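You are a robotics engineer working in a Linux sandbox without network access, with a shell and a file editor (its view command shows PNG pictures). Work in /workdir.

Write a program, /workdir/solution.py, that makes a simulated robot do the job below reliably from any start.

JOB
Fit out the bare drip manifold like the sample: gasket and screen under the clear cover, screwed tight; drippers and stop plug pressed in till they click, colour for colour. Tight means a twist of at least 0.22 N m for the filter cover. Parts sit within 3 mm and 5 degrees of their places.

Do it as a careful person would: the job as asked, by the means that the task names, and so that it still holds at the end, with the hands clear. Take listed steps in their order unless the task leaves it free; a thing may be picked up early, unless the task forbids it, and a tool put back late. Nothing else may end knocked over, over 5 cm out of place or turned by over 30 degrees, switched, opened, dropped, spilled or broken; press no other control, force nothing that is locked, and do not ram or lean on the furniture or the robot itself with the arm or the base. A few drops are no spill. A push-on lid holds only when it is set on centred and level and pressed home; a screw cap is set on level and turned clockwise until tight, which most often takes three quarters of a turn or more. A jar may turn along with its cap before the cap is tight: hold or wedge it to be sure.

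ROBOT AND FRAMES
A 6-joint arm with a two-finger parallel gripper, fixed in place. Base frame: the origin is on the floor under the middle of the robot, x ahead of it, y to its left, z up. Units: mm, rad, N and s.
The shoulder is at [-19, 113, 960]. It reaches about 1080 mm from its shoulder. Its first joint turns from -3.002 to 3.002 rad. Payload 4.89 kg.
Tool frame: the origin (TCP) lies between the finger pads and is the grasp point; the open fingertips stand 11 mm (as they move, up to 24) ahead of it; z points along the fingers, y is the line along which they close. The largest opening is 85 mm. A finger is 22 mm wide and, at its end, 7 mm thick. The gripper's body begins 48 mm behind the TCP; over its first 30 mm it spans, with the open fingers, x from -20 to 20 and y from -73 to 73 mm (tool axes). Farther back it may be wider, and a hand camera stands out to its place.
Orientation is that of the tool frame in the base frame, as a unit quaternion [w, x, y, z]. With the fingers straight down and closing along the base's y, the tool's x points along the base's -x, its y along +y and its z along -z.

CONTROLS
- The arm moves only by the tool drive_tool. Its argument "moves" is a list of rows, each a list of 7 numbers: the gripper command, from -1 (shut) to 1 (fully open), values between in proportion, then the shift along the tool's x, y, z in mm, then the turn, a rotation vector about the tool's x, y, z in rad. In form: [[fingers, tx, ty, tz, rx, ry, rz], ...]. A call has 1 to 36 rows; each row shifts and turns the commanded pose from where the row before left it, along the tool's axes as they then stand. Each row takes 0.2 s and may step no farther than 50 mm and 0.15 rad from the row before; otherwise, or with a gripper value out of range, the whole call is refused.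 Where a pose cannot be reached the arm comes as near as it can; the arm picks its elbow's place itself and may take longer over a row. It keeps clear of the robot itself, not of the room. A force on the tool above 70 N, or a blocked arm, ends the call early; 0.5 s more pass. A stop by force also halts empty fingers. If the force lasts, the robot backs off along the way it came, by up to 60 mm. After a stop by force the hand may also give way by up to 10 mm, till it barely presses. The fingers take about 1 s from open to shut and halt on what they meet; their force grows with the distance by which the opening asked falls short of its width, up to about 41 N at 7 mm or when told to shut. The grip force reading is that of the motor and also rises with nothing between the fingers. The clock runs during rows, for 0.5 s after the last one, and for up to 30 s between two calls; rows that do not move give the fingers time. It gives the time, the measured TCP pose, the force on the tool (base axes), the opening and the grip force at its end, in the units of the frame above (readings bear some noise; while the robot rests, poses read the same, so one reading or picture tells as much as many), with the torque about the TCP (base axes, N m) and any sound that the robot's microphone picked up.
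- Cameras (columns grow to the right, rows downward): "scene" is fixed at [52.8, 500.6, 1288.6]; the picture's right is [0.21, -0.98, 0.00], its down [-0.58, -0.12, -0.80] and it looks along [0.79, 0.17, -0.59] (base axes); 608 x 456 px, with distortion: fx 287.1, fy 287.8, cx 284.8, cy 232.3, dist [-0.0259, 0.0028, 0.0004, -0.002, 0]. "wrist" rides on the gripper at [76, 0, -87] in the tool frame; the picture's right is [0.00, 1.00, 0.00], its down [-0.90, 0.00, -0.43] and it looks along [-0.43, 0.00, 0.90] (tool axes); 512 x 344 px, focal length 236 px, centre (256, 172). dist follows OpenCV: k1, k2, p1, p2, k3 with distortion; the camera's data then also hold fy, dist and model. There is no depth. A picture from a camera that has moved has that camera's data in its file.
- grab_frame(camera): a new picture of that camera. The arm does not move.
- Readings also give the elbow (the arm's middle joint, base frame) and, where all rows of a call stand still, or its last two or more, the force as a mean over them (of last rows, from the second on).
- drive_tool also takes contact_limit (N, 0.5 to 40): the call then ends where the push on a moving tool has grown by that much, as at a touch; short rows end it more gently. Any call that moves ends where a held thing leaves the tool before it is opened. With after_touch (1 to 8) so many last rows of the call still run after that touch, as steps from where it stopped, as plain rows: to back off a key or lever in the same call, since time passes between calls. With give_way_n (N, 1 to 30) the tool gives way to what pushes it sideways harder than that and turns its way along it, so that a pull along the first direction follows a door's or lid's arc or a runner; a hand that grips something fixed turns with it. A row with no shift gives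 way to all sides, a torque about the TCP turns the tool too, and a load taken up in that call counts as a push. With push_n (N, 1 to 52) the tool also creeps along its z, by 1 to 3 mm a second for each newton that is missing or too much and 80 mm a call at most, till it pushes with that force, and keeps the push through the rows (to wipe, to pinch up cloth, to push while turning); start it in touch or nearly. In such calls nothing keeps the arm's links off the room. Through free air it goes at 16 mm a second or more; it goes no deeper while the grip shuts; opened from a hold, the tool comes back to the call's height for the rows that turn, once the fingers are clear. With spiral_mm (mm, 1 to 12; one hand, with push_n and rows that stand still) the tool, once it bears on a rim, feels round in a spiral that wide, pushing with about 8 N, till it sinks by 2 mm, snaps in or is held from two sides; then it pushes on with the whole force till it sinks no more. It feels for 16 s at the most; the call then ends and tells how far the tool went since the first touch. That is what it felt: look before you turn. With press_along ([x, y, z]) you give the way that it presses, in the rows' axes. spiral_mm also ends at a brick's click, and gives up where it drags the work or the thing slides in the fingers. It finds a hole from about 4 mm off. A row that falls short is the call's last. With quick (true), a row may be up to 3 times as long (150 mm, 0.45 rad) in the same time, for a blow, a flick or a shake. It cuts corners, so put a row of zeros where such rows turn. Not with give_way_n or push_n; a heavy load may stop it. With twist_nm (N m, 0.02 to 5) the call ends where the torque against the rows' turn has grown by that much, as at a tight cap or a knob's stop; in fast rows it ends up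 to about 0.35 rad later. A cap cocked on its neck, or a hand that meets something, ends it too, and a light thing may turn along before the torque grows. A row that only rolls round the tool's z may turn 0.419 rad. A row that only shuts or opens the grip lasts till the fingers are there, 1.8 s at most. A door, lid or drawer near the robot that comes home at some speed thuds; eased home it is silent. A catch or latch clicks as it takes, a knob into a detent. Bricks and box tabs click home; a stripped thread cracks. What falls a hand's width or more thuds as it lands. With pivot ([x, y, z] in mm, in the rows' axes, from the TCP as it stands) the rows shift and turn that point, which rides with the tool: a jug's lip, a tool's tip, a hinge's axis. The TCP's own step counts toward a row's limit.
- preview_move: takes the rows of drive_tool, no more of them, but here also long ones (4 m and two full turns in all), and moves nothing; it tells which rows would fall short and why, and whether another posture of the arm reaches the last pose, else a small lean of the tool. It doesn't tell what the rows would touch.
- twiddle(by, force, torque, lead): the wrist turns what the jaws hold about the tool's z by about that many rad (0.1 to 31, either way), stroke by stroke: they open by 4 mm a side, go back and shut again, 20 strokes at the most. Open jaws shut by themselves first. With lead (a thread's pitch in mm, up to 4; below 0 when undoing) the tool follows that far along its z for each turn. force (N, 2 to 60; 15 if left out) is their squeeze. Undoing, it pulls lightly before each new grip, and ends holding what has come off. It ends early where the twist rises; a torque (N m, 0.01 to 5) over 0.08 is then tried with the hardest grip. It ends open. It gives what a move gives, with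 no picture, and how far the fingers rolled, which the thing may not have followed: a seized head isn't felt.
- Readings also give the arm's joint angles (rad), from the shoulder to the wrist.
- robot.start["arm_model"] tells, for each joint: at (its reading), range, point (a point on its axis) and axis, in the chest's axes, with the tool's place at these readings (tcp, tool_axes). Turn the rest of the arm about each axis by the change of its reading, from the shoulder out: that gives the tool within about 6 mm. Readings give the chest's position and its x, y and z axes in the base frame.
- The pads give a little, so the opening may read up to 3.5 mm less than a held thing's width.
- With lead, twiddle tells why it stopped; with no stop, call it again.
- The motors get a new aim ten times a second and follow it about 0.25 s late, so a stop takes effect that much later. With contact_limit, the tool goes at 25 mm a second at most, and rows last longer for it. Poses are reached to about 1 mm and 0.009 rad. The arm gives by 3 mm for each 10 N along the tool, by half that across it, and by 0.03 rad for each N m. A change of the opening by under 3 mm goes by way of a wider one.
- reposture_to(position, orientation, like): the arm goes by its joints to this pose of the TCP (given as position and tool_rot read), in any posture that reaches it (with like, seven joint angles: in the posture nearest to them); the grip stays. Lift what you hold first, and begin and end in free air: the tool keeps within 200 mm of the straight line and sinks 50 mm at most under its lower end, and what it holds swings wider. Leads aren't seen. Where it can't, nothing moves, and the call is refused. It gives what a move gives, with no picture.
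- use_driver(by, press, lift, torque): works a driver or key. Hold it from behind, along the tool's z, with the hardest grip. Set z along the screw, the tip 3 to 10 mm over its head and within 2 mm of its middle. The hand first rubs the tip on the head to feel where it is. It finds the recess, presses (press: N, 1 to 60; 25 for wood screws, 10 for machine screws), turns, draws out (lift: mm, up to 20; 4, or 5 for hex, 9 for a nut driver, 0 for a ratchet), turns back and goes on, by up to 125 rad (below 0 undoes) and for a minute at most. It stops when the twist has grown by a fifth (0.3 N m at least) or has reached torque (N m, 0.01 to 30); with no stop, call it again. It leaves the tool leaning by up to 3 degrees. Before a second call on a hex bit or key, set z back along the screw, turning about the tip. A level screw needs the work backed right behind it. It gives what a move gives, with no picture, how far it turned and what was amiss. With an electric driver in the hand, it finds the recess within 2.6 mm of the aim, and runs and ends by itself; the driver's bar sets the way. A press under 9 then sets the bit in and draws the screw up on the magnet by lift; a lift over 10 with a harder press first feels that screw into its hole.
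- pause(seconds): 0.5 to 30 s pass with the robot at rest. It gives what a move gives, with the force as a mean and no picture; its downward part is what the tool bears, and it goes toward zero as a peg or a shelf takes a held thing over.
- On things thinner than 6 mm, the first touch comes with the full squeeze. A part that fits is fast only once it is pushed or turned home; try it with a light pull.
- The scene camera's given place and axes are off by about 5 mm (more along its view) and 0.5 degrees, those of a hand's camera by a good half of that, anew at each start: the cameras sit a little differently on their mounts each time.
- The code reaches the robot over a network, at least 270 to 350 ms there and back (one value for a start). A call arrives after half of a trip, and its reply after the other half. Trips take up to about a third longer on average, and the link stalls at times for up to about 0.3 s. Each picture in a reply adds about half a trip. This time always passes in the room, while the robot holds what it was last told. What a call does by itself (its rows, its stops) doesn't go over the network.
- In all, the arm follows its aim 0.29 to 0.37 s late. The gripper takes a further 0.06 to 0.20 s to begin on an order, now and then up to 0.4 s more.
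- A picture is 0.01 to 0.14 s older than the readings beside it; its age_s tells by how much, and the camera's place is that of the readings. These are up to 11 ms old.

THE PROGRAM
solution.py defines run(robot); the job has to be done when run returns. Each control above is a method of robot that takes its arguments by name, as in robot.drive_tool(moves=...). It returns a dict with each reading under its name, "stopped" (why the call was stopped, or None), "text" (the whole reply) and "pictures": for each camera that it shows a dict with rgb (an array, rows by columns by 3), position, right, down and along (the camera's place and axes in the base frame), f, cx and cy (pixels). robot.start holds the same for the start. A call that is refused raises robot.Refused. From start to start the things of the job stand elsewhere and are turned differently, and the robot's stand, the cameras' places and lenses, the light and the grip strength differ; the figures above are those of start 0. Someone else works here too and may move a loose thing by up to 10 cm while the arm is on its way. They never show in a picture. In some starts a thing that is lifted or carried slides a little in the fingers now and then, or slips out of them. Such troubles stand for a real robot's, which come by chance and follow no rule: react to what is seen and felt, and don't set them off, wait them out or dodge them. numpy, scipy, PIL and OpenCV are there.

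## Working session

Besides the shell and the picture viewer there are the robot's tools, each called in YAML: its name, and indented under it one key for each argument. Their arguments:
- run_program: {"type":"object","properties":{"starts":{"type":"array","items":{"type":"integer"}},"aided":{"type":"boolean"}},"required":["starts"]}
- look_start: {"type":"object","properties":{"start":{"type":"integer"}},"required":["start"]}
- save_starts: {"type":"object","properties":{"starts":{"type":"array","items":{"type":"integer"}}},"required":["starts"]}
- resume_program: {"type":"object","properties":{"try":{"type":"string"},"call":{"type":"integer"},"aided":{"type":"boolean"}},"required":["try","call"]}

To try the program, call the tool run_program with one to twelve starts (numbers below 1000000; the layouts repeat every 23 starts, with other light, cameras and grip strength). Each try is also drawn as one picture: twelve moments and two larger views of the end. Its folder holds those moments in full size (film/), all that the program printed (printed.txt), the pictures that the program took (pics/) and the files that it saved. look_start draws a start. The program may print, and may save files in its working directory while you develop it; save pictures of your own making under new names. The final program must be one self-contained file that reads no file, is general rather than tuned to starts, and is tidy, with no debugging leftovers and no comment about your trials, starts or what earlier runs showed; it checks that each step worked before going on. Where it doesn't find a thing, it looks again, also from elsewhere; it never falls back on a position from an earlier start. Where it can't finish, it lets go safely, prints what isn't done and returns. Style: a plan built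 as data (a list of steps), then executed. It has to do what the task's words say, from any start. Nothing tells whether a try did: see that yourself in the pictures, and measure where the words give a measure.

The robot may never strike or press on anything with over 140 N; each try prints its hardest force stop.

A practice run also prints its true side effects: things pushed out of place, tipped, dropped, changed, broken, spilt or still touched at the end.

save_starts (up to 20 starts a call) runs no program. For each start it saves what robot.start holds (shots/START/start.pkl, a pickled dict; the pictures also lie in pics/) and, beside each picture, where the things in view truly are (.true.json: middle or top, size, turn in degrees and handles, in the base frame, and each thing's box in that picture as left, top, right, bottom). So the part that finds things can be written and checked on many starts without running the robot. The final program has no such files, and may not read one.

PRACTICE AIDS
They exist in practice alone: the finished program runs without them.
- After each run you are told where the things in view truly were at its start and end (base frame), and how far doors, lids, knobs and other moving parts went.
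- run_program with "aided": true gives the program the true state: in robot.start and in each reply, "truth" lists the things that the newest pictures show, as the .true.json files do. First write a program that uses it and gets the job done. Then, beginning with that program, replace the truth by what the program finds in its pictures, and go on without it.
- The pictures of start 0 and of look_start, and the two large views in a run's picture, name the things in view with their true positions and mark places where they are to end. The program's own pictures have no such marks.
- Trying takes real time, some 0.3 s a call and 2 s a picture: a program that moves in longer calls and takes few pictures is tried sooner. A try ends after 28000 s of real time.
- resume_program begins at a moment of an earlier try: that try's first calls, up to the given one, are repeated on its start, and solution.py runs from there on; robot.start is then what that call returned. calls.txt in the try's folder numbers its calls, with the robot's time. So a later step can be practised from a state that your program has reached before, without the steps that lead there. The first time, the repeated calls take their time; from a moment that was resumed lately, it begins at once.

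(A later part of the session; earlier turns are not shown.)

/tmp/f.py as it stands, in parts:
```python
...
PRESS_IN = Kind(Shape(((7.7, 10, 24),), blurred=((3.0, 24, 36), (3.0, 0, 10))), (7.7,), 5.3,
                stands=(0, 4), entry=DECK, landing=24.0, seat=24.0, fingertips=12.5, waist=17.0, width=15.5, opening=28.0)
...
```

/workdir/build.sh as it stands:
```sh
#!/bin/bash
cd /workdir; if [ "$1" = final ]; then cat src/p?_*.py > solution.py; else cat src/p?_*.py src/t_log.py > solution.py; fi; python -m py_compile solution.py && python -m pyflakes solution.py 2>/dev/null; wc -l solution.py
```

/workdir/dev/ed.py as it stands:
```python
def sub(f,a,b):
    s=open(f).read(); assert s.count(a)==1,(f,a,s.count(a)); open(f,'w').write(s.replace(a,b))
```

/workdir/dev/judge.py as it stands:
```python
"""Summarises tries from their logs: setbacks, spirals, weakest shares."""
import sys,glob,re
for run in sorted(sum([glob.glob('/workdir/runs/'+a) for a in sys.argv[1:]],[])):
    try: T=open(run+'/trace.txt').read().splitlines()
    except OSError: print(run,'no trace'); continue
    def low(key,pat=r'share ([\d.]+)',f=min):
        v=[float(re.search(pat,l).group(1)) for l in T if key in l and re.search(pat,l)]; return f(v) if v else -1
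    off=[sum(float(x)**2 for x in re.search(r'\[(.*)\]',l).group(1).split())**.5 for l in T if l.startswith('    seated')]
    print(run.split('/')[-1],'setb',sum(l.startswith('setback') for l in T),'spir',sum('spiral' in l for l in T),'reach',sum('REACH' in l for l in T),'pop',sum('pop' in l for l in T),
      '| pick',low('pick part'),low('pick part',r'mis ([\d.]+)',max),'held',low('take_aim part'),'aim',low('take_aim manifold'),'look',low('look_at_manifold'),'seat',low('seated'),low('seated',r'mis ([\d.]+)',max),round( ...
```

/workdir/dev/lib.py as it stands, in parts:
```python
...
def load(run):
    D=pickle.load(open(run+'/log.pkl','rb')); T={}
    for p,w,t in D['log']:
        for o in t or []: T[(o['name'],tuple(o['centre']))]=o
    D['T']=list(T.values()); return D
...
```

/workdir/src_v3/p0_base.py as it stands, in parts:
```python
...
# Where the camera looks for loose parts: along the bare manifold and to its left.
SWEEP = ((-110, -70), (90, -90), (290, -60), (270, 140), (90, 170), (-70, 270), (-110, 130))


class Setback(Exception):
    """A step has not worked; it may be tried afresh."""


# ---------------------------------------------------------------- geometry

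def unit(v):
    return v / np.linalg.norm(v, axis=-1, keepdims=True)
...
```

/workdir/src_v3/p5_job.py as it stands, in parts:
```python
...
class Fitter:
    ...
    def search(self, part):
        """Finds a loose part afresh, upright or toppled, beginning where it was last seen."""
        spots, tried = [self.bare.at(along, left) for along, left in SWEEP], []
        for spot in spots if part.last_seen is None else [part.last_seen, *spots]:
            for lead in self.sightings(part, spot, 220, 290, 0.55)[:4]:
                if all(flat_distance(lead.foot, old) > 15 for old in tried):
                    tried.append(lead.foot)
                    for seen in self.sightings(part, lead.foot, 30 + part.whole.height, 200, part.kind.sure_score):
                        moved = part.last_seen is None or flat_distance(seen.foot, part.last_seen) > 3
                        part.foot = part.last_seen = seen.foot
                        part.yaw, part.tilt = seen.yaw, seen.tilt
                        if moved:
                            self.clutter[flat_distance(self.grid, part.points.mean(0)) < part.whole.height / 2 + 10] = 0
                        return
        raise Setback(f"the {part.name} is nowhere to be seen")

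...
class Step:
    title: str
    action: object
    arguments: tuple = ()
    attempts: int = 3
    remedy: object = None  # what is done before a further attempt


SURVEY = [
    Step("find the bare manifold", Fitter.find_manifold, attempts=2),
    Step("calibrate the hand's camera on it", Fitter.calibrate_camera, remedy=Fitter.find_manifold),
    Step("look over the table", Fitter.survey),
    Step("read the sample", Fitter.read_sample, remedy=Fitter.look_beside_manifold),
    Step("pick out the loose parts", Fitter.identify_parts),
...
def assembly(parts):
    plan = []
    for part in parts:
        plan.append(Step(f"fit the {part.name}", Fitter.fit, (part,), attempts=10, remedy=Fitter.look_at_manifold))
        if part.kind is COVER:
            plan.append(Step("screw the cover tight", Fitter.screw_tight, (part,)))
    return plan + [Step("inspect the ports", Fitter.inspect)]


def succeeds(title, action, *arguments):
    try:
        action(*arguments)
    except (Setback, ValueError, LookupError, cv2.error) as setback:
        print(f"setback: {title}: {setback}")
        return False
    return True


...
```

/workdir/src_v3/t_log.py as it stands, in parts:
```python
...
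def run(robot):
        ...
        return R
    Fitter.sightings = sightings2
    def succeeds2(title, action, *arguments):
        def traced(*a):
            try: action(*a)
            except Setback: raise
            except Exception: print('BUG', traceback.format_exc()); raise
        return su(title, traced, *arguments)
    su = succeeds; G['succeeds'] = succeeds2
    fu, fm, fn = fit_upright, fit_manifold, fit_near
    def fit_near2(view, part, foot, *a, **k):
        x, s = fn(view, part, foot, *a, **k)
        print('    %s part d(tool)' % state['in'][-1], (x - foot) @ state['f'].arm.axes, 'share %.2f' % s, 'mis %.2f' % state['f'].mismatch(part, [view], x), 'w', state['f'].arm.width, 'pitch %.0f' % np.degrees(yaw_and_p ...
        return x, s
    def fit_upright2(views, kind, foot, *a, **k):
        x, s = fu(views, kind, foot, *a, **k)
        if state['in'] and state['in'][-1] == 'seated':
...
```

run_program:
  starts: [138,139,140,141,142,143,144,145,146,147,148,149]

```text
start 138: the program ran to its end; ended at 745 s after 339 calls; force stops 0; side effects: none; picture: runs/029_start138/film.png
truly, at the start (base frame, mm): bare drip manifold middle [415.0, 662.0, 764.0], turned 93.0 degrees; gasket middle [476.0, 470.0, 754.0], turned 5.0 degrees; filter screen middle [388.0, 476.0, 769.0], turned -101.0 degrees; filter cover middle [319.0, 505.0, 770.0], turned -18.0 degrees; dripper middle [497.0, 680.0, 762.0], turned 0.0 degrees; dripper middle [485.0, 876.0, 758.0], turned 33.0 degrees; stop plug middle [317.0, 843.0, 752.0], turned -55.0 degrees; dripper middle [497.0, 572.0, 762.0], turned 0.0 degrees; dripper middle [497.0, 644.0, 762.0], turned 0.0 degrees; dripper middle [497.0, 716.0, 762.0], turned 0.0 degrees; dripper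 middle [538.0, 705.0, 758.0], turned -70.0 degrees; gasket rest middle [476.0, 470.0, 746.0], turned 95.0 degrees
truly, at the end (base frame, mm): bare drip manifold middle [415.0, 662.0, 764.0], turned 93.0 degrees; gasket middle [423.0, 571.0, 776.0], turned 9.0 degrees; filter screen middle [423.0, 572.0, 803.0], turned -131.0 degrees; filter cover middle [422.0, 572.0, 808.0], turned -5.0 degrees; dripper middle [420.0, 628.0, 782.0], turned 6.0 degrees; dripper middle [418.0, 652.0, 782.0], turned -141.0 degrees; stop plug middle [417.0, 676.0, 776.0], turned -43.0 degrees; dripper middle [416.0, 700.0, 782.0], turned -60.0 degrees; dripper middle [415.0, 724.0, 782.0], turned 6.0 degrees; dripper middle [414.0, 748.0, 782.0], turned 7.0 degrees; dripper middle [412.0, 772.0, 782.0], turned 14.0 degrees; sample drip manifold middle [305.0, 680.0, 789.0], turned 90.0 degrees; dripper holder middle [496.0, 680.0, 747.0], turned 90.0 degrees; mouldy soil block middle [230.0, 540.0, 761.0], turned 20.0 degrees; gasket rest middle [476.0, 470.0, 746.0], turned 95.0 degrees; vermiculite cup middle [100.0, 630.0, 783.0], turned 0.0 degrees
the manifold is fitted out
t 745.1 pics 60 cpu 54

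start 139: the program ran to its end; ended at 744 s after 328 calls; force stops 0; side effects: none; picture: runs/029_start139/film.png
truly, at the start (base frame, mm): bare drip manifold middle [293.0, 770.0, 764.0], turned 48.0 degrees; gasket middle [183.0, 568.0, 754.0], turned -47.0 degrees; filter screen middle [114.0, 615.0, 769.0], turned 12.0 degrees; filter cover middle [63.0, 660.0, 770.0], turned -101.0 degrees; dripper middle [337.0, 695.0, 762.0], turned -45.0 degrees; dripper middle [453.0, 910.0, 758.0], turned 147.0 degrees; stop plug middle [388.0, 746.0, 756.0], turned -45.0 degrees; dripper middle [357.0, 655.0, 758.0], turned -86.0 degrees; dripper middle [312.0, 670.0, 762.0], turned -45.0 degrees; dripper middle [363.0, 721.0, 762.0], turned -45.0 degrees; dripper middle [255.0, 557.0, 758.0], turned -73.0 degrees; gasket rest middle [183.0, 568.0, 746.0], turned 43.0 degrees; mouldy soil block middle [49.0, 785.0, 761.0], turned -25.0 degrees; dripper holder middle [337.0, 695.0, 747.0], turned 45.0 degrees; sample drip manifold middle [202.0, 831.0, 789.0], turned 45.0 degrees
truly, at the end (base frame, mm): bare drip manifold middle [293.0, 768.0, 764.0], turned 46.0 degrees; gasket middle [232.0, 701.0, 776.0], turned -25.0 degrees; filter screen middle [233.0, 702.0, 803.0], turned -37.0 degrees; filter cover middle [233.0, 701.0, 808.0], turned -131.0 degrees; dripper middle [272.0, 742.0, 782.0], turned 134.0 degrees; dripper middle [289.0, 759.0, 782.0], turned -80.0 degrees; stop plug middle [305.0, 776.0, 776.0], turned -51.0 degrees; dripper middle [322.0, 794.0, 782.0], turned 4.0 degrees; dripper middle [339.0, 811.0, 782.0], turned -22.0 degrees; dripper middle [355.0, 828.0, 782.0], turned -45.0 degrees; dripper middle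 [372.0, 846.0, 782.0], turned -74.0 degrees; sample drip manifold middle [202.0, 831.0, 789.0], turned 45.0 degrees; dripper holder middle [337.0, 695.0, 747.0], turned 45.0 degrees; mouldy soil block middle [49.0, 785.0, 761.0], turned -25.0 degrees; gasket rest middle [183.0, 568.0, 746.0], turned 43.0 degrees; vermiculite cup middle [21.0, 940.0, 783.0], turned -45.0 degrees
the manifold is fitted out
t 743.8 pics 60 cpu 54

start 140: the program ran to its end; ended at 756 s after 329 calls; force stops 0; side effects: none; picture: runs/029_start140/film.png
truly, at the start (base frame, mm): bare drip manifold middle [140.0, 825.0, 764.0], turned 46.0 degrees; gasket middle [45.0, 652.0, 754.0], turned -41.0 degrees; filter screen middle [12.0, 725.0, 769.0], turned 167.0 degrees; filter cover middle [-25.0, 759.0, 770.0], turned -45.0 degrees; dripper middle [209.0, 721.0, 758.0], turned 134.0 degrees; dripper middle [302.0, 982.0, 758.0], turned -99.0 degrees; stop plug middle [247.0, 817.0, 756.0], turned -45.0 degrees; dripper middle [-55.0, 799.0, 758.0], turned -25.0 degrees; dripper middle [308.0, 924.0, 758.0], turned -94.0 degrees; dripper middle [256.0, 767.0, 758.0], turned 116.0 degrees; dripper middle [120.0, 634.0, 758.0], turned -42.0 degrees; gasket rest middle [45.0, 652.0, 746.0], turned 49.0 degrees
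truly, at the end (base frame, mm): bare drip manifold middle [141.0, 820.0, 764.0], turned 44.0 degrees; gasket middle [78.0, 756.0, 776.0], turned 124.0 degrees; filter screen middle [78.0, 755.0, 803.0], turned 105.0 degrees; filter cover middle [78.0, 756.0, 808.0], turned -64.0 degrees; dripper middle [119.0, 794.0, 782.0], turned -137.0 degrees; dripper middle [136.0, 811.0, 782.0], turned 15.0 degrees; stop plug middle [153.0, 828.0, 776.0], turned -63.0 degrees; dripper middle [171.0, 844.0, 782.0], turned -49.0 degrees; dripper middle [188.0, 861.0, 782.0], turned -82.0 degrees; dripper middle [205.0, 877.0, 782.0], turned 26.0 degrees; dripper middle [223.0, 894.0, 782.0], turned -42.0 degrees; sample drip manifold middle [60.0, 902.0, 789.0], turned 45.0 degrees; dripper holder middle [196.0, 766.0, 747.0], turned 45.0 degrees; gasket rest middle [45.0, 652.0, 746.0], turned 49.0 degrees; mouldy soil block middle [-92.0, 856.0, 761.0], turned -25.0 degrees; vermiculite cup middle [-120.0, 1011.0, 783.0], turned -45.0 degrees
the manifold is fitted out
t 756.2 pics 60 cpu 57

start 141: the program ran to its end; ended at 802 s after 336 calls; force stops 0; side effects: none; picture: runs/029_start141/film.png
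truly, at the start (base frame, mm): bare drip manifold middle [319.0, 797.0, 764.0], turned 48.0 degrees; gasket middle [229.0, 604.0, 754.0], turned -56.0 degrees; filter screen middle [47.0, 771.0, 769.0], turned -83.0 degrees; filter cover middle [110.0, 702.0, 770.0], turned -178.0 degrees
truly, at the end (base frame, mm): bare drip manifold middle [320.0, 797.0, 764.0], turned 48.0 degrees; gasket middle [261.0, 727.0, 776.0], turned -50.0 degrees; filter screen middle [262.0, 728.0, 803.0], turned -83.0 degrees; filter cover middle [262.0, 728.0, 808.0], turned -176.0 degrees; dripper middle [299.0, 770.0, 782.0], turned -53.0 degrees; dripper middle [315.0, 787.0, 782.0], turned 133.0 degrees; stop plug middle [331.0, 805.0, 776.0], turned -53.0 degrees; dripper middle [347.0, 823.0, 782.0], turned -77.0 degrees; dripper middle [363.0, 841.0, 782.0], turned -162.0 degrees; dripper middle [379.0, 859.0, 782.0], turned 84.0 degrees; dripper middle [395.0, 877.0, 782.0], turned -163.0 degrees; sample drip manifold middle [237.0, 866.0, 789.0], turned 45.0 degrees; dripper holder middle [372.0, 727.0, 747.0], turned 43.0 degrees; mouldy soil block middle [85.0, 820.0, 761.0], turned -25.0 degrees; gasket rest middle [229.0, 604.0, 746.0], turned 34.0 degrees; vermiculite cup middle [57.0, 976.0, 783.0], turned -45.0 degrees
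the manifold is fitted out
t 802.0 pics 63 cpu 57

start 142: the program ran to its end; ended at 770 s after 329 calls; force stops 0; side effects: none; picture: runs/029_start142/film.png
truly, at the start (base frame, mm): bare drip manifold middle [609.0, 570.0, 764.0], turned -48.0 degrees; gasket middle [452.0, 687.0, 754.0], turned -142.0 degrees; filter screen middle [492.0, 746.0, 769.0], turned -164.0 degrees; filter cover middle [547.0, 789.0, 770.0], turned -20.0 degrees; dripper middle [767.0, 454.0, 758.0], turned 76.0 degrees; dripper middle [734.0, 388.0, 758.0], turned 133.0 degrees; stop plug middle [604.0, 460.0, 756.0], turned -135.0 degrees; dripper middle [477.0, 588.0, 762.0], turned -135.0 degrees; dripper middle [486.0, 518.0, 758.0], turned 114.0 degrees; dripper middle [669.0, 394.0, 758.0], turned -156.0 degrees; dripper middle [424.0, 601.0, 758.0], turned -7.0 degrees
truly, at the end (base frame, mm): bare drip manifold middle [609.0, 569.0, 764.0], turned -49.0 degrees; gasket middle [546.0, 634.0, 776.0], turned -118.0 degrees; filter screen middle [546.0, 634.0, 803.0], turned -98.0 degrees; filter cover middle [547.0, 635.0, 808.0], turned -3.0 degrees; dripper middle [584.0, 593.0, 782.0], turned -128.0 degrees; dripper middle [600.0, 575.0, 782.0], turned 133.0 degrees; stop plug middle [616.0, 557.0, 776.0], turned -159.0 degrees; dripper middle [632.0, 539.0, 782.0], turned 177.0 degrees; dripper middle [647.0, 521.0, 782.0], turned 19.0 degrees; dripper middle [663.0, 503.0, 782.0], turned 19.0 degrees; dripper middle [679.0, 485.0, 782.0], turned 120.0 degrees; dripper holder middle [554.0, 511.0, 747.0], turned -45.0 degrees; sample drip manifold middle [689.0, 647.0, 789.0], turned -45.0 degrees; gasket rest middle [452.0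, 687.0, 746.0], turned -52.0 degrees; mouldy soil block middle [643.0, 799.0, 761.0], turned -115.0 degrees; vermiculite cup middle [799.0, 827.0, 783.0], turned -135.0 degrees
the manifold is fitted out
t 770.2 pics 60 cpu 55

start 143: the program ran to its end; ended at 805 s after 339 calls; force stops 0; side effects: none; picture: runs/029_start143/film.png
truly, at the start (base frame, mm): bare drip manifold middle [210.0, 828.0, 764.0], turned 41.0 degrees; filter screen middle [142.0, 586.0, 769.0], turned -2.0 degrees; filter cover middle [-6.0, 746.0, 770.0], turned -63.0 degrees; dripper middle [267.0, 766.0, 762.0], turned -45.0 degrees; dripper middle [391.0, 871.0, 758.0], turned -155.0 degrees
truly, at the end (base frame, mm): bare drip manifold middle [210.0, 825.0, 764.0], turned 42.0 degrees; gasket middle [144.0, 764.0, 776.0], turned -61.0 degrees; filter screen middle [144.0, 763.0, 803.0], turned -2.0 degrees; filter cover middle [144.0, 763.0, 808.0], turned -77.0 degrees; dripper middle [186.0, 800.0, 782.0], turned 124.0 degrees; dripper middle [204.0, 816.0, 782.0], turned 25.0 degrees; stop plug middle [222.0, 832.0, 776.0], turned 173.0 degrees; dripper middle [240.0, 848.0, 782.0], turned -65.0 degrees; dripper middle [258.0, 864.0, 782.0], turned -45.0 degrees; dripper middle [276.0, 880.0, 782.0], turned -101.0 degrees; dripper middle [294.0, 896.0, 782.0], turned 153.0 degrees; sample drip manifold middle [131.0, 902.0, 789.0], turned 45.0 degrees; dripper holder middle [267.0, 765.0, 747.0], turned 45.0 degrees; mouldy soil block middle [-21.0, 856.0, 761.0], turned -25.0 degrees; gasket rest middle [114.0, 644.0, 746.0], turned 42.0 degrees; vermiculite cup middle [-49.0, 1011.0, 783.0], turned -45.0 degrees
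the manifold is fitted out
t 805.3 pics 61 cpu 56

start 144: the program ran to its end; ended at 728 s after 321 calls; force stops 0; side effects: none; picture: runs/029_start144/film.png
truly, at the start (base frame, mm): bare drip manifold middle [432.0, 530.0, 764.0], turned 0.0 degrees; gasket middle [241.0, 453.0, 754.0], turned -91.0 degrees; filter screen middle [206.0, 760.0, 769.0], turned -136.0 degrees; filter cover middle [219.0, 620.0, 770.0], turned 60.0 degrees; dripper middle [277.0, 601.0, 758.0], turned -172.0 degrees; dripper middle [601.0, 441.0, 758.0], turned 53.0 degrees; stop plug middle [502.0, 453.0, 756.0], turned -90.0 degrees; dripper middle [322.0, 453.0, 762.0], turned -90.0 degrees; dripper middle [607.0, 558.0, 758.0], turned 119.0 degrees; dripper middle [351.0, 411.0, 758.0], turned -3.0 degrees; dripper middle [274.0, 555.0, 758.0], turned -167.0 degrees; gasket rest middle [241.0, 453.0, 746.0], turned -1.0 degrees; mouldy soil block middle [290.0, 720.0, 761.0], turned -70.0 degrees
truly, at the end (base frame, mm): bare drip manifold middle [430.0, 527.0, 764.0], turned 0.0 degrees; gasket middle [340.0, 524.0, 776.0], turned -91.0 degrees; filter screen middle [339.0, 525.0, 803.0], turned -178.0 degrees; filter cover middle [340.0, 524.0, 808.0], turned 54.0 degrees; dripper middle [396.0, 524.0, 782.0], turned 8.0 degrees; dripper middle [420.0, 524.0, 782.0], turned 53.0 degrees; stop plug middle [444.0, 524.0, 776.0], turned -90.0 degrees; dripper middle [468.0, 524.0, 782.0], turned -138.0 degrees; dripper middle [492.0, 524.0, 782.0], turned 107.0 degrees; dripper middle [516.0, 524.0, 782.0], turned -94.0 degrees; dripper middle [540.0, 524.0, 782.0], turned -155.0 degrees; dripper holder middle [430.0, 453.0, 747.0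], turned 0.0 degrees; sample drip manifold middle [430.0, 645.0, 789.0], turned 0.0 degrees; gasket rest middle [241.0, 453.0, 746.0], turned -1.0 degrees; mouldy soil block middle [290.0, 720.0, 761.0], turned -70.0 degrees; vermiculite cup middle [380.0, 850.0, 783.0], turned -90.0 degrees
the manifold is fitted out
t 727.7 pics 60 cpu 54

start 145: the program ran to its end; ended at 739 s after 328 calls; force stops 0; side effects: none; picture: runs/029_start145/film.png
truly, at the start (base frame, mm): bare drip manifold middle [535.0, 537.0, 764.0], turned -2.0 degrees; gasket middle [353.0, 461.0, 754.0], turned -81.0 degrees; filter screen middle [330.0, 537.0, 769.0], turned 115.0 degrees; filter cover middle [336.0, 632.0, 770.0], turned -107.0 degrees; dripper middle [760.0, 459.0, 758.0], turned 69.0 degrees; dripper middle [638.0, 453.0, 762.0], turned -90.0 degrees; stop plug middle [732.0, 535.0, 752.0], turned 14.0 degrees; dripper middle [430.0, 412.0, 758.0], turned 119.0 degrees; dripper middle [379.0, 561.0, 758.0], turned 71.0 degrees; dripper middle [693.0, 512.0, 758.0], turned -179.0 degrees; dripper middle [458.0, 453.0, 762.0], turned -90.0 degrees; gasket rest middle [353.0, 461.0, 746.0], turned 9.0 degrees; dripper holder middle [530.0, 453.0, 747.0], turned 0.0 degrees; mouldy soil block middle [390.0, 720.0, 761.0], turned -70.0 degrees; sample drip manifold middle [530.0, 645.0, 789.0], turned 0.0 degrees
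truly, at the end (base frame, mm): bare drip manifold middle [535.0, 537.0, 764.0], turned -2.0 degrees; gasket middle [445.0, 538.0, 776.0], turned -63.0 degrees; filter screen middle [444.0, 537.0, 803.0], turned 122.0 degrees; filter cover middle [445.0, 537.0, 808.0], turned -138.0 degrees; dripper middle [501.0, 535.0, 782.0], turned -123.0 degrees; dripper middle [525.0, 534.0, 782.0], turned -85.0 degrees; stop plug middle [549.0, 533.0, 776.0], turned 2.0 degrees; dripper middle [573.0, 532.0, 782.0], turned 29.0 degrees; dripper middle [597.0, 531.0, 782.0], turned 65.0 degrees; dripper middle [621.0, 530.0, 782.0], turned 176.0 degrees; dripper middle [645.0, 529.0, 782.0], turned -168.0 degrees; sample drip manifold middle [530.0, 645.0, 789.0], turned 0.0 degrees; dripper holder middle [530.0, 453.0, 747.0], turned 0.0 degrees; gasket rest middle [353.0, 461.0, 746.0], turned 9.0 degrees; mouldy soil block middle [390.0, 720.0, 761.0], turned -70.0 degrees; vermiculite cup middle [480.0, 850.0, 783.0], turned -90.0 degrees
the manifold is fitted out
t 739.2 pics 60 cpu 54

start 146: the program ran to its end; ended at 753 s after 334 calls; force stops 0; side effects: none; picture: runs/029_start146/film.png
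truly, at the start (base frame, mm): bare drip manifold middle [310.0, 722.0, 764.0], turned 45.0 degrees; gasket middle [225.0, 536.0, 754.0], turned -45.0 degrees; filter screen middle [161.0, 614.0, 769.0], turned 29.0 degrees; filter cover middle [46.0, 686.0, 770.0], turned 146.0 degrees; dripper middle [354.0, 651.0, 762.0], turned -44.0 degrees; dripper middle [429.0, 728.0, 762.0], turned -44.0 degrees; stop plug middle [429.0, 911.0, 752.0], turned 100.0 degrees; dripper middle [279.0, 573.0, 762.0], turned -44.0 degrees; dripper middle [371.0, 599.0, 758.0], turned -38.0 degrees; dripper middle [462.0, 763.0, 758.0], turned -99.0 degrees; dripper middle [307.0, 536.0, 758.0], turned -32.0 degrees; gasket rest middle [225.0, 536.0, 746.0], turned 45.0 degrees; dripper holder middle [354.0, 651.0, 747.0], turned 46.0 degrees; sample drip manifold middle [237.0, 796.0, 789.0], turned 45.0 degrees; mouldy soil block middle [85.0, 750.0, 761.0], turned -25.0 degrees
truly, at the end (base frame, mm): bare drip manifold middle [310.0, 722.0, 764.0], turned 45.0 degrees; gasket middle [248.0, 656.0, 776.0], turned -27.0 degrees; filter screen middle [249.0, 657.0, 803.0], turned 40.0 degrees; filter cover middle [248.0, 657.0, 808.0], turned -19.0 degrees; dripper middle [288.0, 696.0, 782.0], turned -56.0 degrees; dripper middle [305.0, 713.0, 782.0], turned -62.0 degrees; stop plug middle [322.0, 729.0, 776.0], turned -80.0 degrees; dripper middle [339.0, 746.0, 782.0], turned -74.0 degrees; dripper middle [356.0, 763.0, 782.0], turned -128.0 degrees; dripper middle [374.0, 780.0, 782.0], turned -98.0 degrees; dripper middle [391.0, 797.0, 782.0], turned -111.0 degrees; sample drip manifold middle [237.0, 796.0, 789.0], turned 45.0 degrees; dripper holder middle [354.0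, 651.0, 747.0], turned 46.0 degrees; mouldy soil block middle [85.0, 750.0, 761.0], turned -25.0 degrees; gasket rest middle [225.0, 536.0, 746.0], turned 45.0 degrees; vermiculite cup middle [56.0, 905.0, 783.0], turned -45.0 degrees
the manifold is fitted out
t 752.9 pics 61 cpu 58

start 147: the program ran to its end; ended at 777 s after 330 calls; force stops 0; side effects: none; picture: runs/029_start147/film.png
truly, at the start (base frame, mm): bare drip manifold middle [689.0, 507.0, 764.0], turned -47.0 degrees; gasket middle [490.0, 579.0, 754.0], turned -141.0 degrees; filter screen middle [522.0, 642.0, 769.0], turned 155.0 degrees; filter cover middle [617.0, 743.0, 770.0], turned -138.0 degrees; dripper middle [636.0, 408.0, 762.0], turned -138.0 degrees; dripper middle [806.0, 315.0, 758.0], turned -10.0 degrees; stop plug middle [857.0, 283.0, 752.0], turned -21.0 degrees; dripper middle [563.0, 488.0, 762.0], turned -138.0 degrees; dripper middle [756.0, 311.0, 758.0], turned 22.0 degrees; dripper middle [638.0, 669.0, 758.0], turned -86.0 degrees; dripper middle [571.0, 604.0, 758.0], turned 94.0 degrees; gasket rest middle [490.0, 579.0, 746.0], turned -51.0 degrees; dripper holder middle [636.0, 408.0, 747.0], turned -48.0 degrees
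truly, at the end (base frame, mm): bare drip manifold middle [687.0, 505.0, 764.0], turned -49.0 degrees; gasket middle [625.0, 571.0, 776.0], turned 55.0 degrees; filter screen middle [625.0, 572.0, 803.0], turned -4.0 degrees; filter cover middle [625.0, 571.0, 808.0], turned -131.0 degrees; dripper middle [662.0, 528.0, 782.0], turned 30.0 degrees; dripper middle [678.0, 510.0, 782.0], turned -70.0 degrees; stop plug middle [694.0, 492.0, 776.0], turned 153.0 degrees; dripper middle [709.0, 474.0, 782.0], turned 72.0 degrees; dripper middle [725.0, 456.0, 782.0], turned -7.0 degrees; dripper middle [741.0, 438.0, 782.0], turned 94.0 degrees; dripper middle [757.0, 420.0, 782.0], turned -134.0 degrees; sample drip manifold middle [760.0, 576.0, 789.0], turned -45.0 degrees; dripper holder middle [636.0, 408.0, 747.0], turned -48.0 degrees; gasket rest middle [490.0, 579.0, 746.0], turned -51.0 degrees; mouldy soil block middle [714.0, 728.0, 761.0], turned -115.0 degrees; vermiculite cup middle [870.0, 757.0, 783.0], turned -135.0 degrees
the manifold is fitted out
t 777.0 pics 63 cpu 56

start 148: the program ran to its end; ended at 871 s after 372 calls; force stops 0; side effects: none; picture: runs/029_start148/film.png
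truly, at the start (base frame, mm): bare drip manifold middle [239.0, 793.0, 764.0], turned 45.0 degrees; gasket middle [147.0, 591.0, 754.0], turned -40.0 degrees; filter screen middle [39.0, 760.0, 769.0], turned 62.0 degrees; filter cover middle [80.0, 646.0, 770.0], turned 114.0 degrees; dripper middle [117.0, 699.0, 758.0], turned -164.0 degrees; dripper middle [340.0, 929.0, 758.0], turned -1.0 degrees; stop plug middle [345.0, 779.0, 756.0], turned -38.0 degrees; dripper middle [233.0, 638.0, 762.0], turned -38.0 degrees; dripper middle [278.0, 694.0, 762.0], turned -38.0 degrees; dripper middle [488.0, 886.0, 758.0], turned -9.0 degrees; dripper middle [75.0, 738.0, 758.0], turned 67.0 degrees; gasket rest middle [147.0, 591.0, 746.0], turned 50.0 degrees
truly, at the end (base frame, mm): bare drip manifold middle [239.0, 793.0, 764.0], turned 45.0 degrees; gasket middle [178.0, 727.0, 776.0], turned -3.0 degrees; filter screen middle [178.0, 727.0, 803.0], turned -47.0 degrees; filter cover middle [178.0, 727.0, 808.0], turned 96.0 degrees; dripper middle [217.0, 766.0, 782.0], turned 35.0 degrees; dripper middle [234.0, 783.0, 782.0], turned 168.0 degrees; stop plug middle [251.0, 800.0, 776.0], turned -44.0 degrees; dripper middle [268.0, 817.0, 782.0], turned -62.0 degrees; dripper middle [285.0, 834.0, 782.0], turned -26.0 degrees; dripper middle [302.0, 851.0, 782.0], turned 3.0 degrees; dripper middle [319.0, 868.0, 782.0], turned 36.0 degrees; sample drip manifold middle [166.0, 866.0, 789.0], turned 45.0 degrees; dripper holder middle [300.0, 723.0, 747.0], turned 52.0 degrees; mouldy soil block middle [14.0, 820.0, 761.0], turned -25.0 degrees; gasket rest middle [147.0, 591.0, 746.0], turned 50.0 degrees; vermiculite cup middle [-15.0, 976.0, 783.0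], turned -45.0 degrees
setback: fit the cover: the cover is not where it was
the manifold is fitted out
t 871.1 pics 73 cpu 65

start 149: the program ran to its end; ended at 2474 s after 1012 calls; force stops 0; side effects: drip purple on the floor; picture: runs/029_start149/film.png
truly, at the start (base frame, mm): bare drip manifold middle [158.0, 837.0, 764.0], turned 45.0 degrees; gasket middle [39.0, 621.0, 754.0], turned -46.0 degrees; filter screen middle [139.0, 649.0, 769.0], turned -60.0 degrees; filter cover middle [-94.0, 743.0, 770.0], turned -45.0 degrees; dripper middle [230.0, 741.0, 758.0], turned -49.0 degrees; dripper middle [316.0, 858.0, 758.0], turned 136.0 degrees; stop plug middle [247.0, 817.0, 756.0], turned -45.0 degrees; dripper middle [120.0, 689.0, 762.0], turned -45.0 degrees; dripper middle [76.0, 671.0, 758.0], turned -51.0 degrees; dripper middle [221.0, 791.0, 762.0], turned -45.0 degrees; dripper middle [145.0, 715.0, 762.0], turned -45.0 degrees; gasket rest middle [39.0, 621.0, 746.0], turned 44.0 degrees; dripper holder middle [196.0, 766.0, 747.0], turned 45.0 degrees; sample drip manifold middle [60.0, 902.0, 789.0], turned 45.0 degrees; mouldy soil block middle [-92.0, 856.0, 761.0], turned -25.0 degrees
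truly, at the end (base frame, mm): bare drip manifold middle [156.0, 835.0, 764.0], turned 46.0 degrees; gasket middle [96.0, 768.0, 776.0], turned -46.0 degrees; filter screen middle [96.0, 768.0, 803.0], turned -84.0 degrees; filter cover middle [96.0, 768.0, 808.0], turned -67.0 degrees; dripper middle [230.0, 741.0, 758.0], turned -49.0 degrees; dripper middle [316.0, 858.0, 758.0], turned 136.0 degrees; stop plug middle [247.0, 817.0, 756.0], turned -45.0 degrees; dripper middle [120.0, 690.0, 762.0], turned -45.0 degrees; dripper middle [76.0, 671.0, 758.0], turned -51.0 degrees; dripper middle [530.0, 842.0, 8.0], turned 16.0 degrees; dripper middle [235.0, 912.0, 782.0], turned -70.0 degrees; mouldy soil block middle [-92.0, 856.0, 761.0], turned -25.0 degrees; sample drip manifold middle [60.0, 902.0, 789.0], turned 45.0 degrees; plastic plant pot middle [-226.0, 919.0, 785.0], turned -45.0 degrees; gasket rest middle [39.0, 621.0, 746.0], turned 44.0 degrees; vermiculite cup middle [-120.0, 1011.0, 783.0], turned -45.0 degrees
setback: fit the dripper of port 6: the dripper of port 6 has left the hand
setback: fit the dripper of port 6: the dripper of port 6 is nowhere to be seen
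setback: fit the dripper of port 6: the dripper of port 6 is nowhere to be seen
setback: fit the dripper of port 6: the dripper of port 6 is nowhere to be seen
setback: fit the dripper of port 6: the dripper of port 6 is nowhere to be seen
setback: fit the dripper of port 6: the dripper of port 6 is nowhere to be seen
setback: fit the dripper of port 6: the dripper of port 6 is nowhere to be seen
setback: fit the dripper of port 6: the dripper of port 6 is nowhere to be seen
setback: fit the dripper of port 6: the dripper of port 6 is nowhere to be seen
setback: fit the dripper of port 6: the dripper of port 6 is nowhere to be seen
not done: fit the dripper of port 6; fit the dripper of port 5; fit the dripper of port 4; fit the dripper of port 2; fit the dripper of port 1; fit the stop plug; inspect the ports
t 2473.5 pics 310 cpu 216
```

```bash
cd /workdir; python dev/judge.py '029_*' | cut -c1-200; grep -n -B8 -A6 "left the hand" runs/029_start149/trace.txt | cut -c1-220; cat dev/calls.py
```

```text
029_start138 setb 0 spir 1 reach 0 pop 0 | pick 0.74 0.3 held 0.41 aim 0.71 look 0.79 seat 0.56 0.52 1.9 | the manifold is fitted out t 745.1
029_start139 setb 0 spir 0 reach 0 pop 0 | pick 0.82 0.48 held 0.52 aim 0.77 look 0.85 seat 0.6 0.54 1.7 | the manifold is fitted out t 743.8
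029_start140 setb 0 spir 1 reach 0 pop 0 | pick 0.83 0.52 held 0.45 aim 0.57 look 0.69 seat 0.5 0.44 2.4 | the manifold is fitted out t 756.2
029_start141 setb 0 spir 1 reach 0 pop 0 | pick 0.88 0.55 held 0.5 aim 0.66 look 0.83 seat 0.68 0.5 1.9 | the manifold is fitted out t 802.0
029_start142 setb 0 spir 0 reach 0 pop 0 | pick 0.72 0.49 held 0.41 aim 0.63 look 0.77 seat 0.6 0.39 2.3 | the manifold is fitted out t 770.2
029_start143 setb 0 spir 2 reach 0 pop 0 | pick 0.87 0.52 held 0.34 aim 0.71 look 0.76 seat 0.63 0.47 1.0 | the manifold is fitted out t 805.3
029_start144 setb 0 spir 0 reach 0 pop 0 | pick 0.78 0.4 held 0.32 aim 0.73 look 0.72 seat 0.46 0.5 1.8 | the manifold is fitted out t 727.7
029_start145 setb 0 spir 0 reach 0 pop 0 | pick 0.85 0.38 held 0.49 aim 0.65 look 0.77 seat 0.72 0.46 2.1 | the manifold is fitted out t 739.2
029_start146 setb 0 spir 0 reach 0 pop 0 | pick 0.78 0.39 held 0.42 aim 0.67 look 0.8 seat 0.73 0.52 1.8 | the manifold is fitted out t 752.9
029_start147 setb 0 spir 0 reach 0 pop 0 | pick 0.77 0.49 held 0.48 aim 0.65 look 0.78 seat 0.72 0.56 1.7 | the manifold is fitted out t 777.0
029_start148 setb 1 spir 0 reach 0 pop 0 | pick 0.04 1.81 held 0.39 aim 0.65 look 0.77 seat 0.49 0.4 1.2 | the manifold is fitted out t 871.1
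029_start149 setb 10 spir 0 reach 0 pop 0 | pick 0.86 0.34 held 0.47 aim 0.77 look 0.83 seat 0.17 2.96 10.0 | not done: fit the dripper of t 2473.
59-    take_aim manifold d(tool) [-0.36 -0.28  0.07] dyaw -0.03 share 0.98
60-    take_aim part d(tool) [-0.07 -0.24  0.01] share 0.82 mis 1.05 w 15.6 pitch -10
61-    take_aim part d(tool) [-0.64 -0.12  1.13] share 0.97 mis 1.06 w 15.6 pitch -10
62-    take_aim part d(tool) [ 0.87 -0.35 -2.18] share 0.62 mis 1.06 w 15.6 pitch -10
63-    take_aim manifold d(tool) [-0.19 -0.03  0.03] dyaw 0.00 share 0.77
64-    #178 drive_tool {'contact_limit': 4} [232.4, 908.9, 800.9] [0.2, -3.2, -0.8] 15.6 snap  stopped in row 10: the force on the tool changed by as much as was asked; t 
65-done: fit the dripper of port 7
66-    pick part d(tool) [0.18 0.   0.02] share 1.00 mis 0.19 w 28.0 pitch 5
67:setback: fit the dripper of port 6: the dripper of port 6 has left the hand
68-    #191 drive_tool {} [222.5, 792.6, 891.3] [0.14, 0.02, -0.1] 16.9 thud, thud   
69-    look_at_manifold manifold d(tool) [-0.6   0.32 -0.03] dyaw 0.01 share 0.89
70-    look_at_manifold manifold d(tool) [-0.36 -0.14 -0.02] dyaw -0.16 share 0.89
71-    look_at_manifold manifold d(tool) [0.25 0.26 0.04] dyaw 0.06 share 0.89
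72-    look_at_manifold manifold d(tool) [-0.52 -0.02 -0.09] dyaw -0.33 share 0.89
73-    seated dripper [-2.26 -2.2   6.85] share 0.22 mis 2.93
import sys,pickle,numpy as np
exec(open('/workdir/src/p0_base.py').read())
np.set_printoptions(suppress=True,precision=1,linewidth=200)
L=[e for e in pickle.load(open('/workdir/runs/%s/log.pkl'%sys.argv[1],'rb')) if e[0]=='call']
for rng in sys.argv[2:]:
  a,b=map(int,rng.split('-')); print()
  for n in range(a,b+1):
    e=L[n-1]; r=e[3]
    if 'position' not in r: continue
    A=Rotation.from_quat(np.roll(r['tool_rot'],-1)).as_matrix(); P=np.array(r['position']); tip=P+20*A[:,2]
    T=[t for t in r.get('truth') or [] if t['name'].split()[-1] in('plug','dripper','screen','cover','gasket')]
    t=min(T,key=lambda t:np.linalg.norm(np.array(t['centre'])-tip)) if T else None
    print(n,'t%.0f'%r['t'],e[1][:5],len(e[2].get('moves',[])),P,np.degrees(yaw_and_pitch(A)).round(),'F',r['force'],'w',r['gripper_width'],r['grip_force'],t and (t['name'][-6:],str((np.array(t['centre'])-P)@A),t['tilt']),r.get('heard',''),(r['stopped'] or '')[:40])
```

View /workdir/runs/029_start149/film.png

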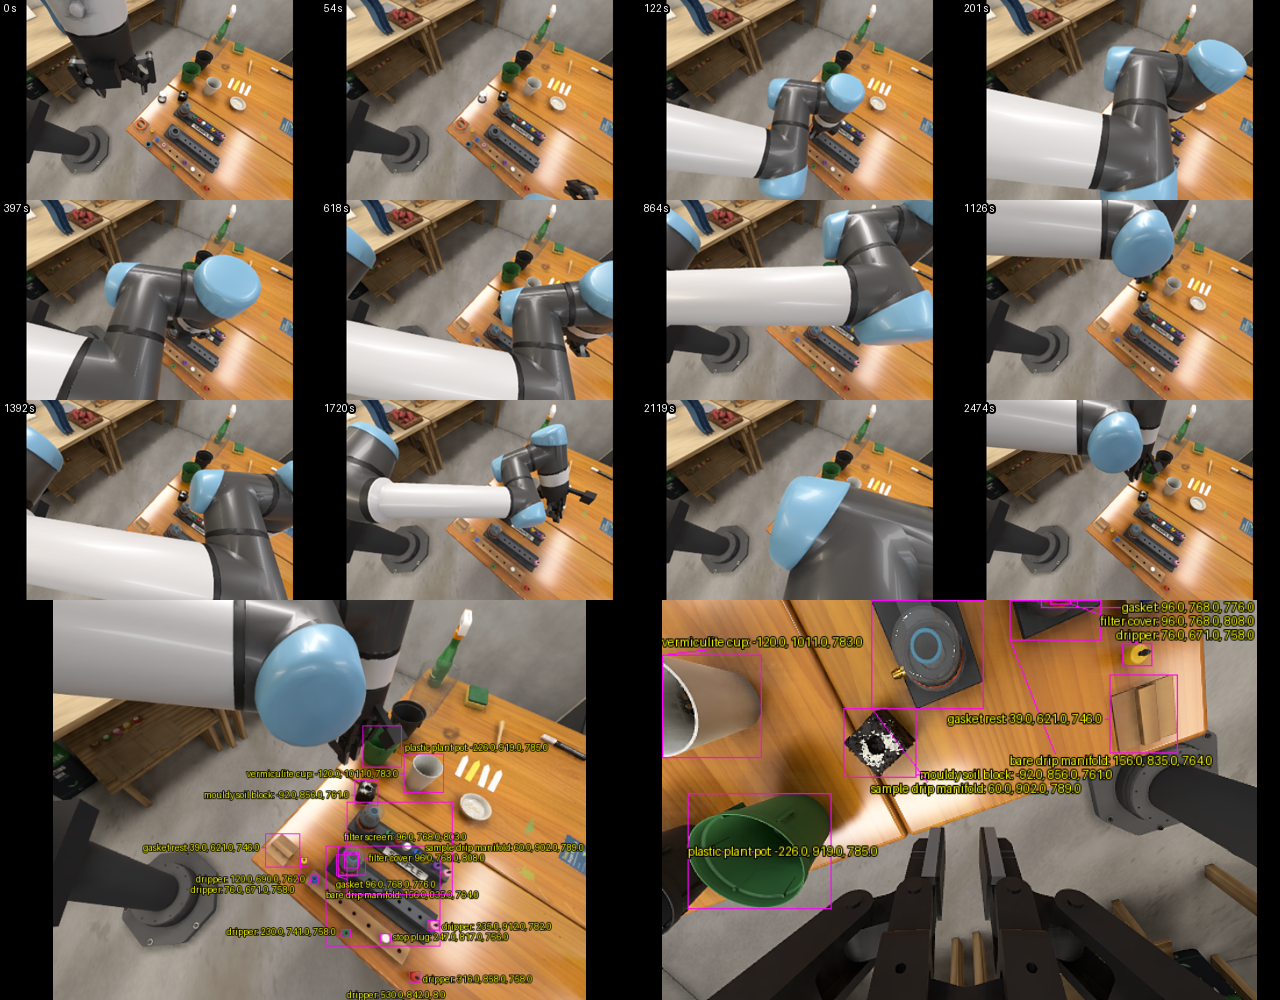

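```bash
cd /workdir; python dev/calls.py 029_start149 180-193 | cut -c1-220; python - <<'EOF'
import pickle
L=[e for e in pickle.load(open('/workdir/runs/029_start149/log.pkl','rb')) if e[0]=='call']
for n in (189,190,191): print(n,L[n-1][2],L[n-1][3]['text'][:600])
EOF
grep -l "left the hand" runs/0[12]*/trace.txt | wc -l; grep -c "left the hand" runs/02[0-9]*/trace.txt | grep -v ":0"
```

```text
180 t452 drive 5 [232.8 910.3 822.1] [ 58. -10.] F [-0.1, 0.6, -1.0] w 28.0 0.1 None  
181 t454 drive 4 [232.7 907.  876.3] [ 58. -10.] F [0.3, -0.6, 0.3] w 28.0 0.1 None  
182 t458 drive 3 [220.9 797.3 878.9] [47.  5.] F [-0.2, 0.2, -0.6] w 28.0 0.0 None  
183 t461 drive 11 [223.4 791.2 824.1] [46.  5.] F [0.4, 0.0, 0.3] w 28.0 0.0 None  
184 t462 drive 1 [223.3 791.2 824.3] [46.  5.] F [0.0, -0.5, 0.5] w 28.0 0.1 None  
186 t465 drive 5 [222.5 792.3 808.2] [46.  5.] F [0.3, -0.6, -0.4] w 28.0 0.1 None  
187 t468 drive 11 [222.4 792.3 782.1] [46.  5.] F [0.1, -0.2, -0.1] w 28.0 0.1 None  
188 t470 drive 1 [222.4 792.2 782.3] [46.  5.] F [-0.1, -0.4, -0.2] w 15.4 41.8 None  
189 t472 drive 5 [221.2 792.3 798. ] [46.  5.] F [0.7, 0.1, 0.3] w 15.4 42.2 None  
190 t474 drive 7 [222.5 792.6 891.3] [46.  5.] F [-0.3, 0.1, 1.3] w 4.8 0.8 None  
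191 t476 drive 1 [222.5 792.6 891.3] [46.  5.] F [0.6, 0.6, -0.1] w 16.9 0.1 None thud, thud 
192 t477 drive 1 [222.5 792.6 891.3] [46.  5.] F [0.1, -0.2, 0.8] w 16.9 0.0 None  
193 t480 drive 10 [189.7 830.5 891.6] [-30.   4.] F [0.0, 0.9, 0.2] w 16.9 0.1 None  
189 {'moves': [[-1.0, 0.2954718437593115, 0.008549562142909983, -3.186318140822199, 0.00044541959969302745, -0.0010413948602019034, 0.0010109177054830575], [-1.0, 0.2921612420456532, 0.006833220009562034, -3.186627545815582, 0.00044541959969302745, -0.0010413948602019034, 0.0010109177054830575], [-1.0, 0.2888485868545943, 0.005120088783782008, -3.186932738317982, 0.00044541959969302745, -0.0010413948602019034, 0.0010109177054830575], [-1.0, 0.285533885821328, 0.003410172414090757, -3.187233717625973, 0.00044541959969302745, -0.0010413948602019034, 0.0010109177054830575], [-1.0, 0.28221714658576313, 0.0017034748415993485, -3.187530483045841, 0.00044541959969302745, -0.0010413948602019034, 0.0010109177054830575]]} t: 471.5
position: [221.2, 792.3, 798.0]
tool_rot: [-0.038, -0.391, 0.92, -0.018]
force: [0.7, 0.1, 0.3]
moment: [-0.03, -0.04, -0.01]
gripper_width: 15.4
grip_force: 42.2
joint angles: [1.194, 0.981, 0.0, 0.979, 1.88, 1.541, 0.391]
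elbow: [184.1, 329.1, 1194.7]
joints allow a turn about the tool's z of: [2.618, -3.316]
chest position: [0.1, -0.2, 960.0]
chest axes: [[1.0, 0.0, 0.0], [0.0, 1.0, 0.0], [0.0, 0.0, 1.0]]
190 {'moves': [[-1.0, 1.1067993159954084, -0.04485386056060259, -13.1440390744384, 0.0, 0.0, 0.0], [-1.0, 1.1067993159954084, -0.04485386056060259, -13.1440390744384, 0.0, 0.0, 0.0], [-1.0, 1.1067993159954084, -0.04485386056060259, -13.1440390744384, 0.0, 0.0, 0.0], [-1.0, 1.1067993159954084, -0.04485386056060259, -13.1440390744384, 0.0, 0.0, 0.0], [-1.0, 1.1067993159954084, -0.04485386056060259, -13.1440390744384, 0.0, 0.0, 0.0], [-1.0, 1.1067993159954084, -0.04485386056060259, -13.1440390744384, 0.0, 0.0, 0.0], [-1.0, 1.1067993159954084, -0.04485386056060259, -13.1440390744384, 0.0, 0.0, 0.0]]} t: 473.9
position: [222.5, 792.6, 891.3]
tool_rot: [-0.039, -0.39, 0.92, -0.019]
force: [-0.3, 0.1, 1.3]
moment: [0.04, -0.06, 0.05]
gripper_width: 4.8
grip_force: 0.8
joint angles: [1.194, 0.902, 0.0, 0.883, 1.703, 1.541, 0.389]
elbow: [176.0, 310.5, 1224.3]
joints allow a turn about the tool's z of: [2.618, -3.316]
chest position: [0.1, -0.2, 960.0]
chest axes: [[1.0, 0.0, 0.0], [0.0, 1.0, 0.0], [0.0, 0.0, 1.0]]
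191 {'moves': [[-0.6047058823529412, 0.0, 0.0, 0.0, 0.0, 0.0, 0.0]]} t: 475.5
position: [222.5, 792.6, 891.3]
tool_rot: [-0.039, -0.39, 0.92, -0.018]
force: [0.6, 0.6, -0.1]
mean force: [0.14, 0.02, -0.1]
moment: [0.02, -0.01, 0.0]
gripper_width: 16.9
grip_force: 0.1
joint angles: [1.194, 0.902, 0.0, 0.883, 1.703, 1.541, 0.389]
elbow: [177.1, 314.2, 1222.8]
joints allow a turn about the tool's z of: [2.618, -3.316]
chest position: [0.1, -0.2, 960.0]
chest axes: [[1.0, 0.0, 0.0], [0.0, 1.0, 0.0], [0.0, 0.0, 1.0]]
heard: thud, thud
14
runs/022_start67/trace.txt:3
runs/023_start85/trace.txt:1
runs/024_start68/trace.txt:1
runs/024_start81/trace.txt:1
runs/024_start82/trace.txt:1
runs/025_start68/trace.txt:1
runs/026_start104/trace.txt:1
runs/026_start105/trace.txt:2
runs/026_start109/trace.txt:1
runs/026_start114/trace.txt:3
runs/027_start103/trace.txt:2
runs/027_start106/trace.txt:1
runs/027_start112/trace.txt:1
runs/029_start149/trace.txt:1
```

```bash
cd /workdir; cat > /tmp/e.py <<'EOF'
exec(open('dev/ed.py').read())
J='src/p5_job.py'
sub('src/p0_base.py','''    """A step has not worked; it may be tried afresh."""
''','''    """A step has not worked; it may be tried afresh."""


class Lost(Setback):
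    """A search of the whole work area has not found a part."""
''')
sub(J,'''        raise Setback(f"the {part.name} is nowhere to be seen")''','''        raise Lost(f"the {part.name} is nowhere to be seen")''')
sub(J,'''    remedy: object = None  # what is done before a further attempt
''','''    remedy: object = None  # what is done before a further attempt
    vital: bool = True  # if it is not, the plan goes on without it, and the closing inspection takes it up again
''')
sub(J,'''        plan.append(Step(f"fit the {part.name}", Fitter.fit, (part,), attempts=10, remedy=Fitter.look_at_manifold))
''','''        plan.append(Step(f"fit the {part.name}", Fitter.fit, (part,), attempts=10, remedy=Fitter.look_at_manifold,
                         vital=part.kind is not PRESS_IN))
''')
s=open(J).read(); a=s.index('def succeeds(')
s=s[:a]+'''def setback_of(title, action, *arguments):
    """Runs an action; gives the setback that ended it, if any."""
    try:
        action(*arguments)
    except (Setback, ValueError, LookupError, cv2.error) as setback:
        print(f"setback: {title}: {setback}")
        return setback
    return None


def carried_out(fitter, step):
    """Tries a step till it works, its attempts are used up, or its part has been searched for in vain too often."""
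    vain_searches = 0
    for attempt in range(step.attempts):
        if attempt and step.remedy:
            setback_of(step.title, step.remedy, fitter)
        setback = setback_of(step.title, step.action, fitter, *step.arguments)
        if setback is None:
            return True
        setback_of("draw back", fitter.draw_back)
        vain_searches += isinstance(setback, Lost)
        if vain_searches == MOST_VAIN_SEARCHES:
            break
    return False


def execute(fitter, plan):
    """Works through the plan; gives the steps that are not done."""
    put_off = []
    for index, step in enumerate(plan):
        if carried_out(fitter, step):
            print(f"done: {step.title}")
        elif step.vital or fitter.hold:
            return put_off + plan[index:]
        else:
            put_off.append(step)
    return []


def run(robot):
    fitter = Fitter(robot)
    left = execute(fitter, SURVEY) or execute(fitter, assembly(fitter.parts))
    setback_of("let go and stand clear", fitter.leave)
    print("not done: " + "; ".join(step.title for step in left) if left else "the manifold is fitted out")
'''
open(J,'w').write(s)
sub('src/p0_base.py','''(-70, 270), (-110, 130))
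''','''(-70, 270), (-110, 130))
MOST_VAIN_SEARCHES = 3  # in one step
''')
sub('src/t_log.py',"su = succeeds; G['succeeds'] = succeeds2","su = setback_of; G['setback_of'] = succeeds2")
EOF
python /tmp/e.py; cat src/p?_*.py > /tmp/f.py; python dev/names.py /tmp/f.py; sed -n '/    def inspect/,/def draw_back/p' src/p5_job.py; ls runs/029_start138 runs/029_start138/pics | head -20; ls runs/029_start138/film
```

```text
undefined set()
unused ['_eye']
attrs set()
long []
    def inspect(self):
        for part in self.parts:
            if not part.fitted:
                self.fit(part)
        views = self.look_at_manifold(PORTS[3])
        for part in self.parts:
            if part.kind is PRESS_IN:
                part.fitted = self.seated(part, views) or self.seated(part, self.look_at_manifold(part.along))
        if not all(part.fitted for part in self.parts):
            raise Setback("not on its seat: " + ", ".join(part.name for part in self.parts if not part.fitted))

    def draw_back(self):
runs/029_start138:
calls.txt
film
film.png
log.pkl
pics
printed.txt
solution.py
trace.txt

runs/029_start138/pics:
000_scene.json
000_scene.png
000_wrist.json
000_wrist.png
003_wrist.json
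003_wrist.png
007_wrist.json
007_wrist.png
011_wrist.json
00_0s.png
01_30s.png
02_57s.png
03_103s.png
04_132s.png
05_173s.png
06_218s.png
07_274s.png
08_415s.png
09_489s.png
10_608s.png
11_745s.png
```

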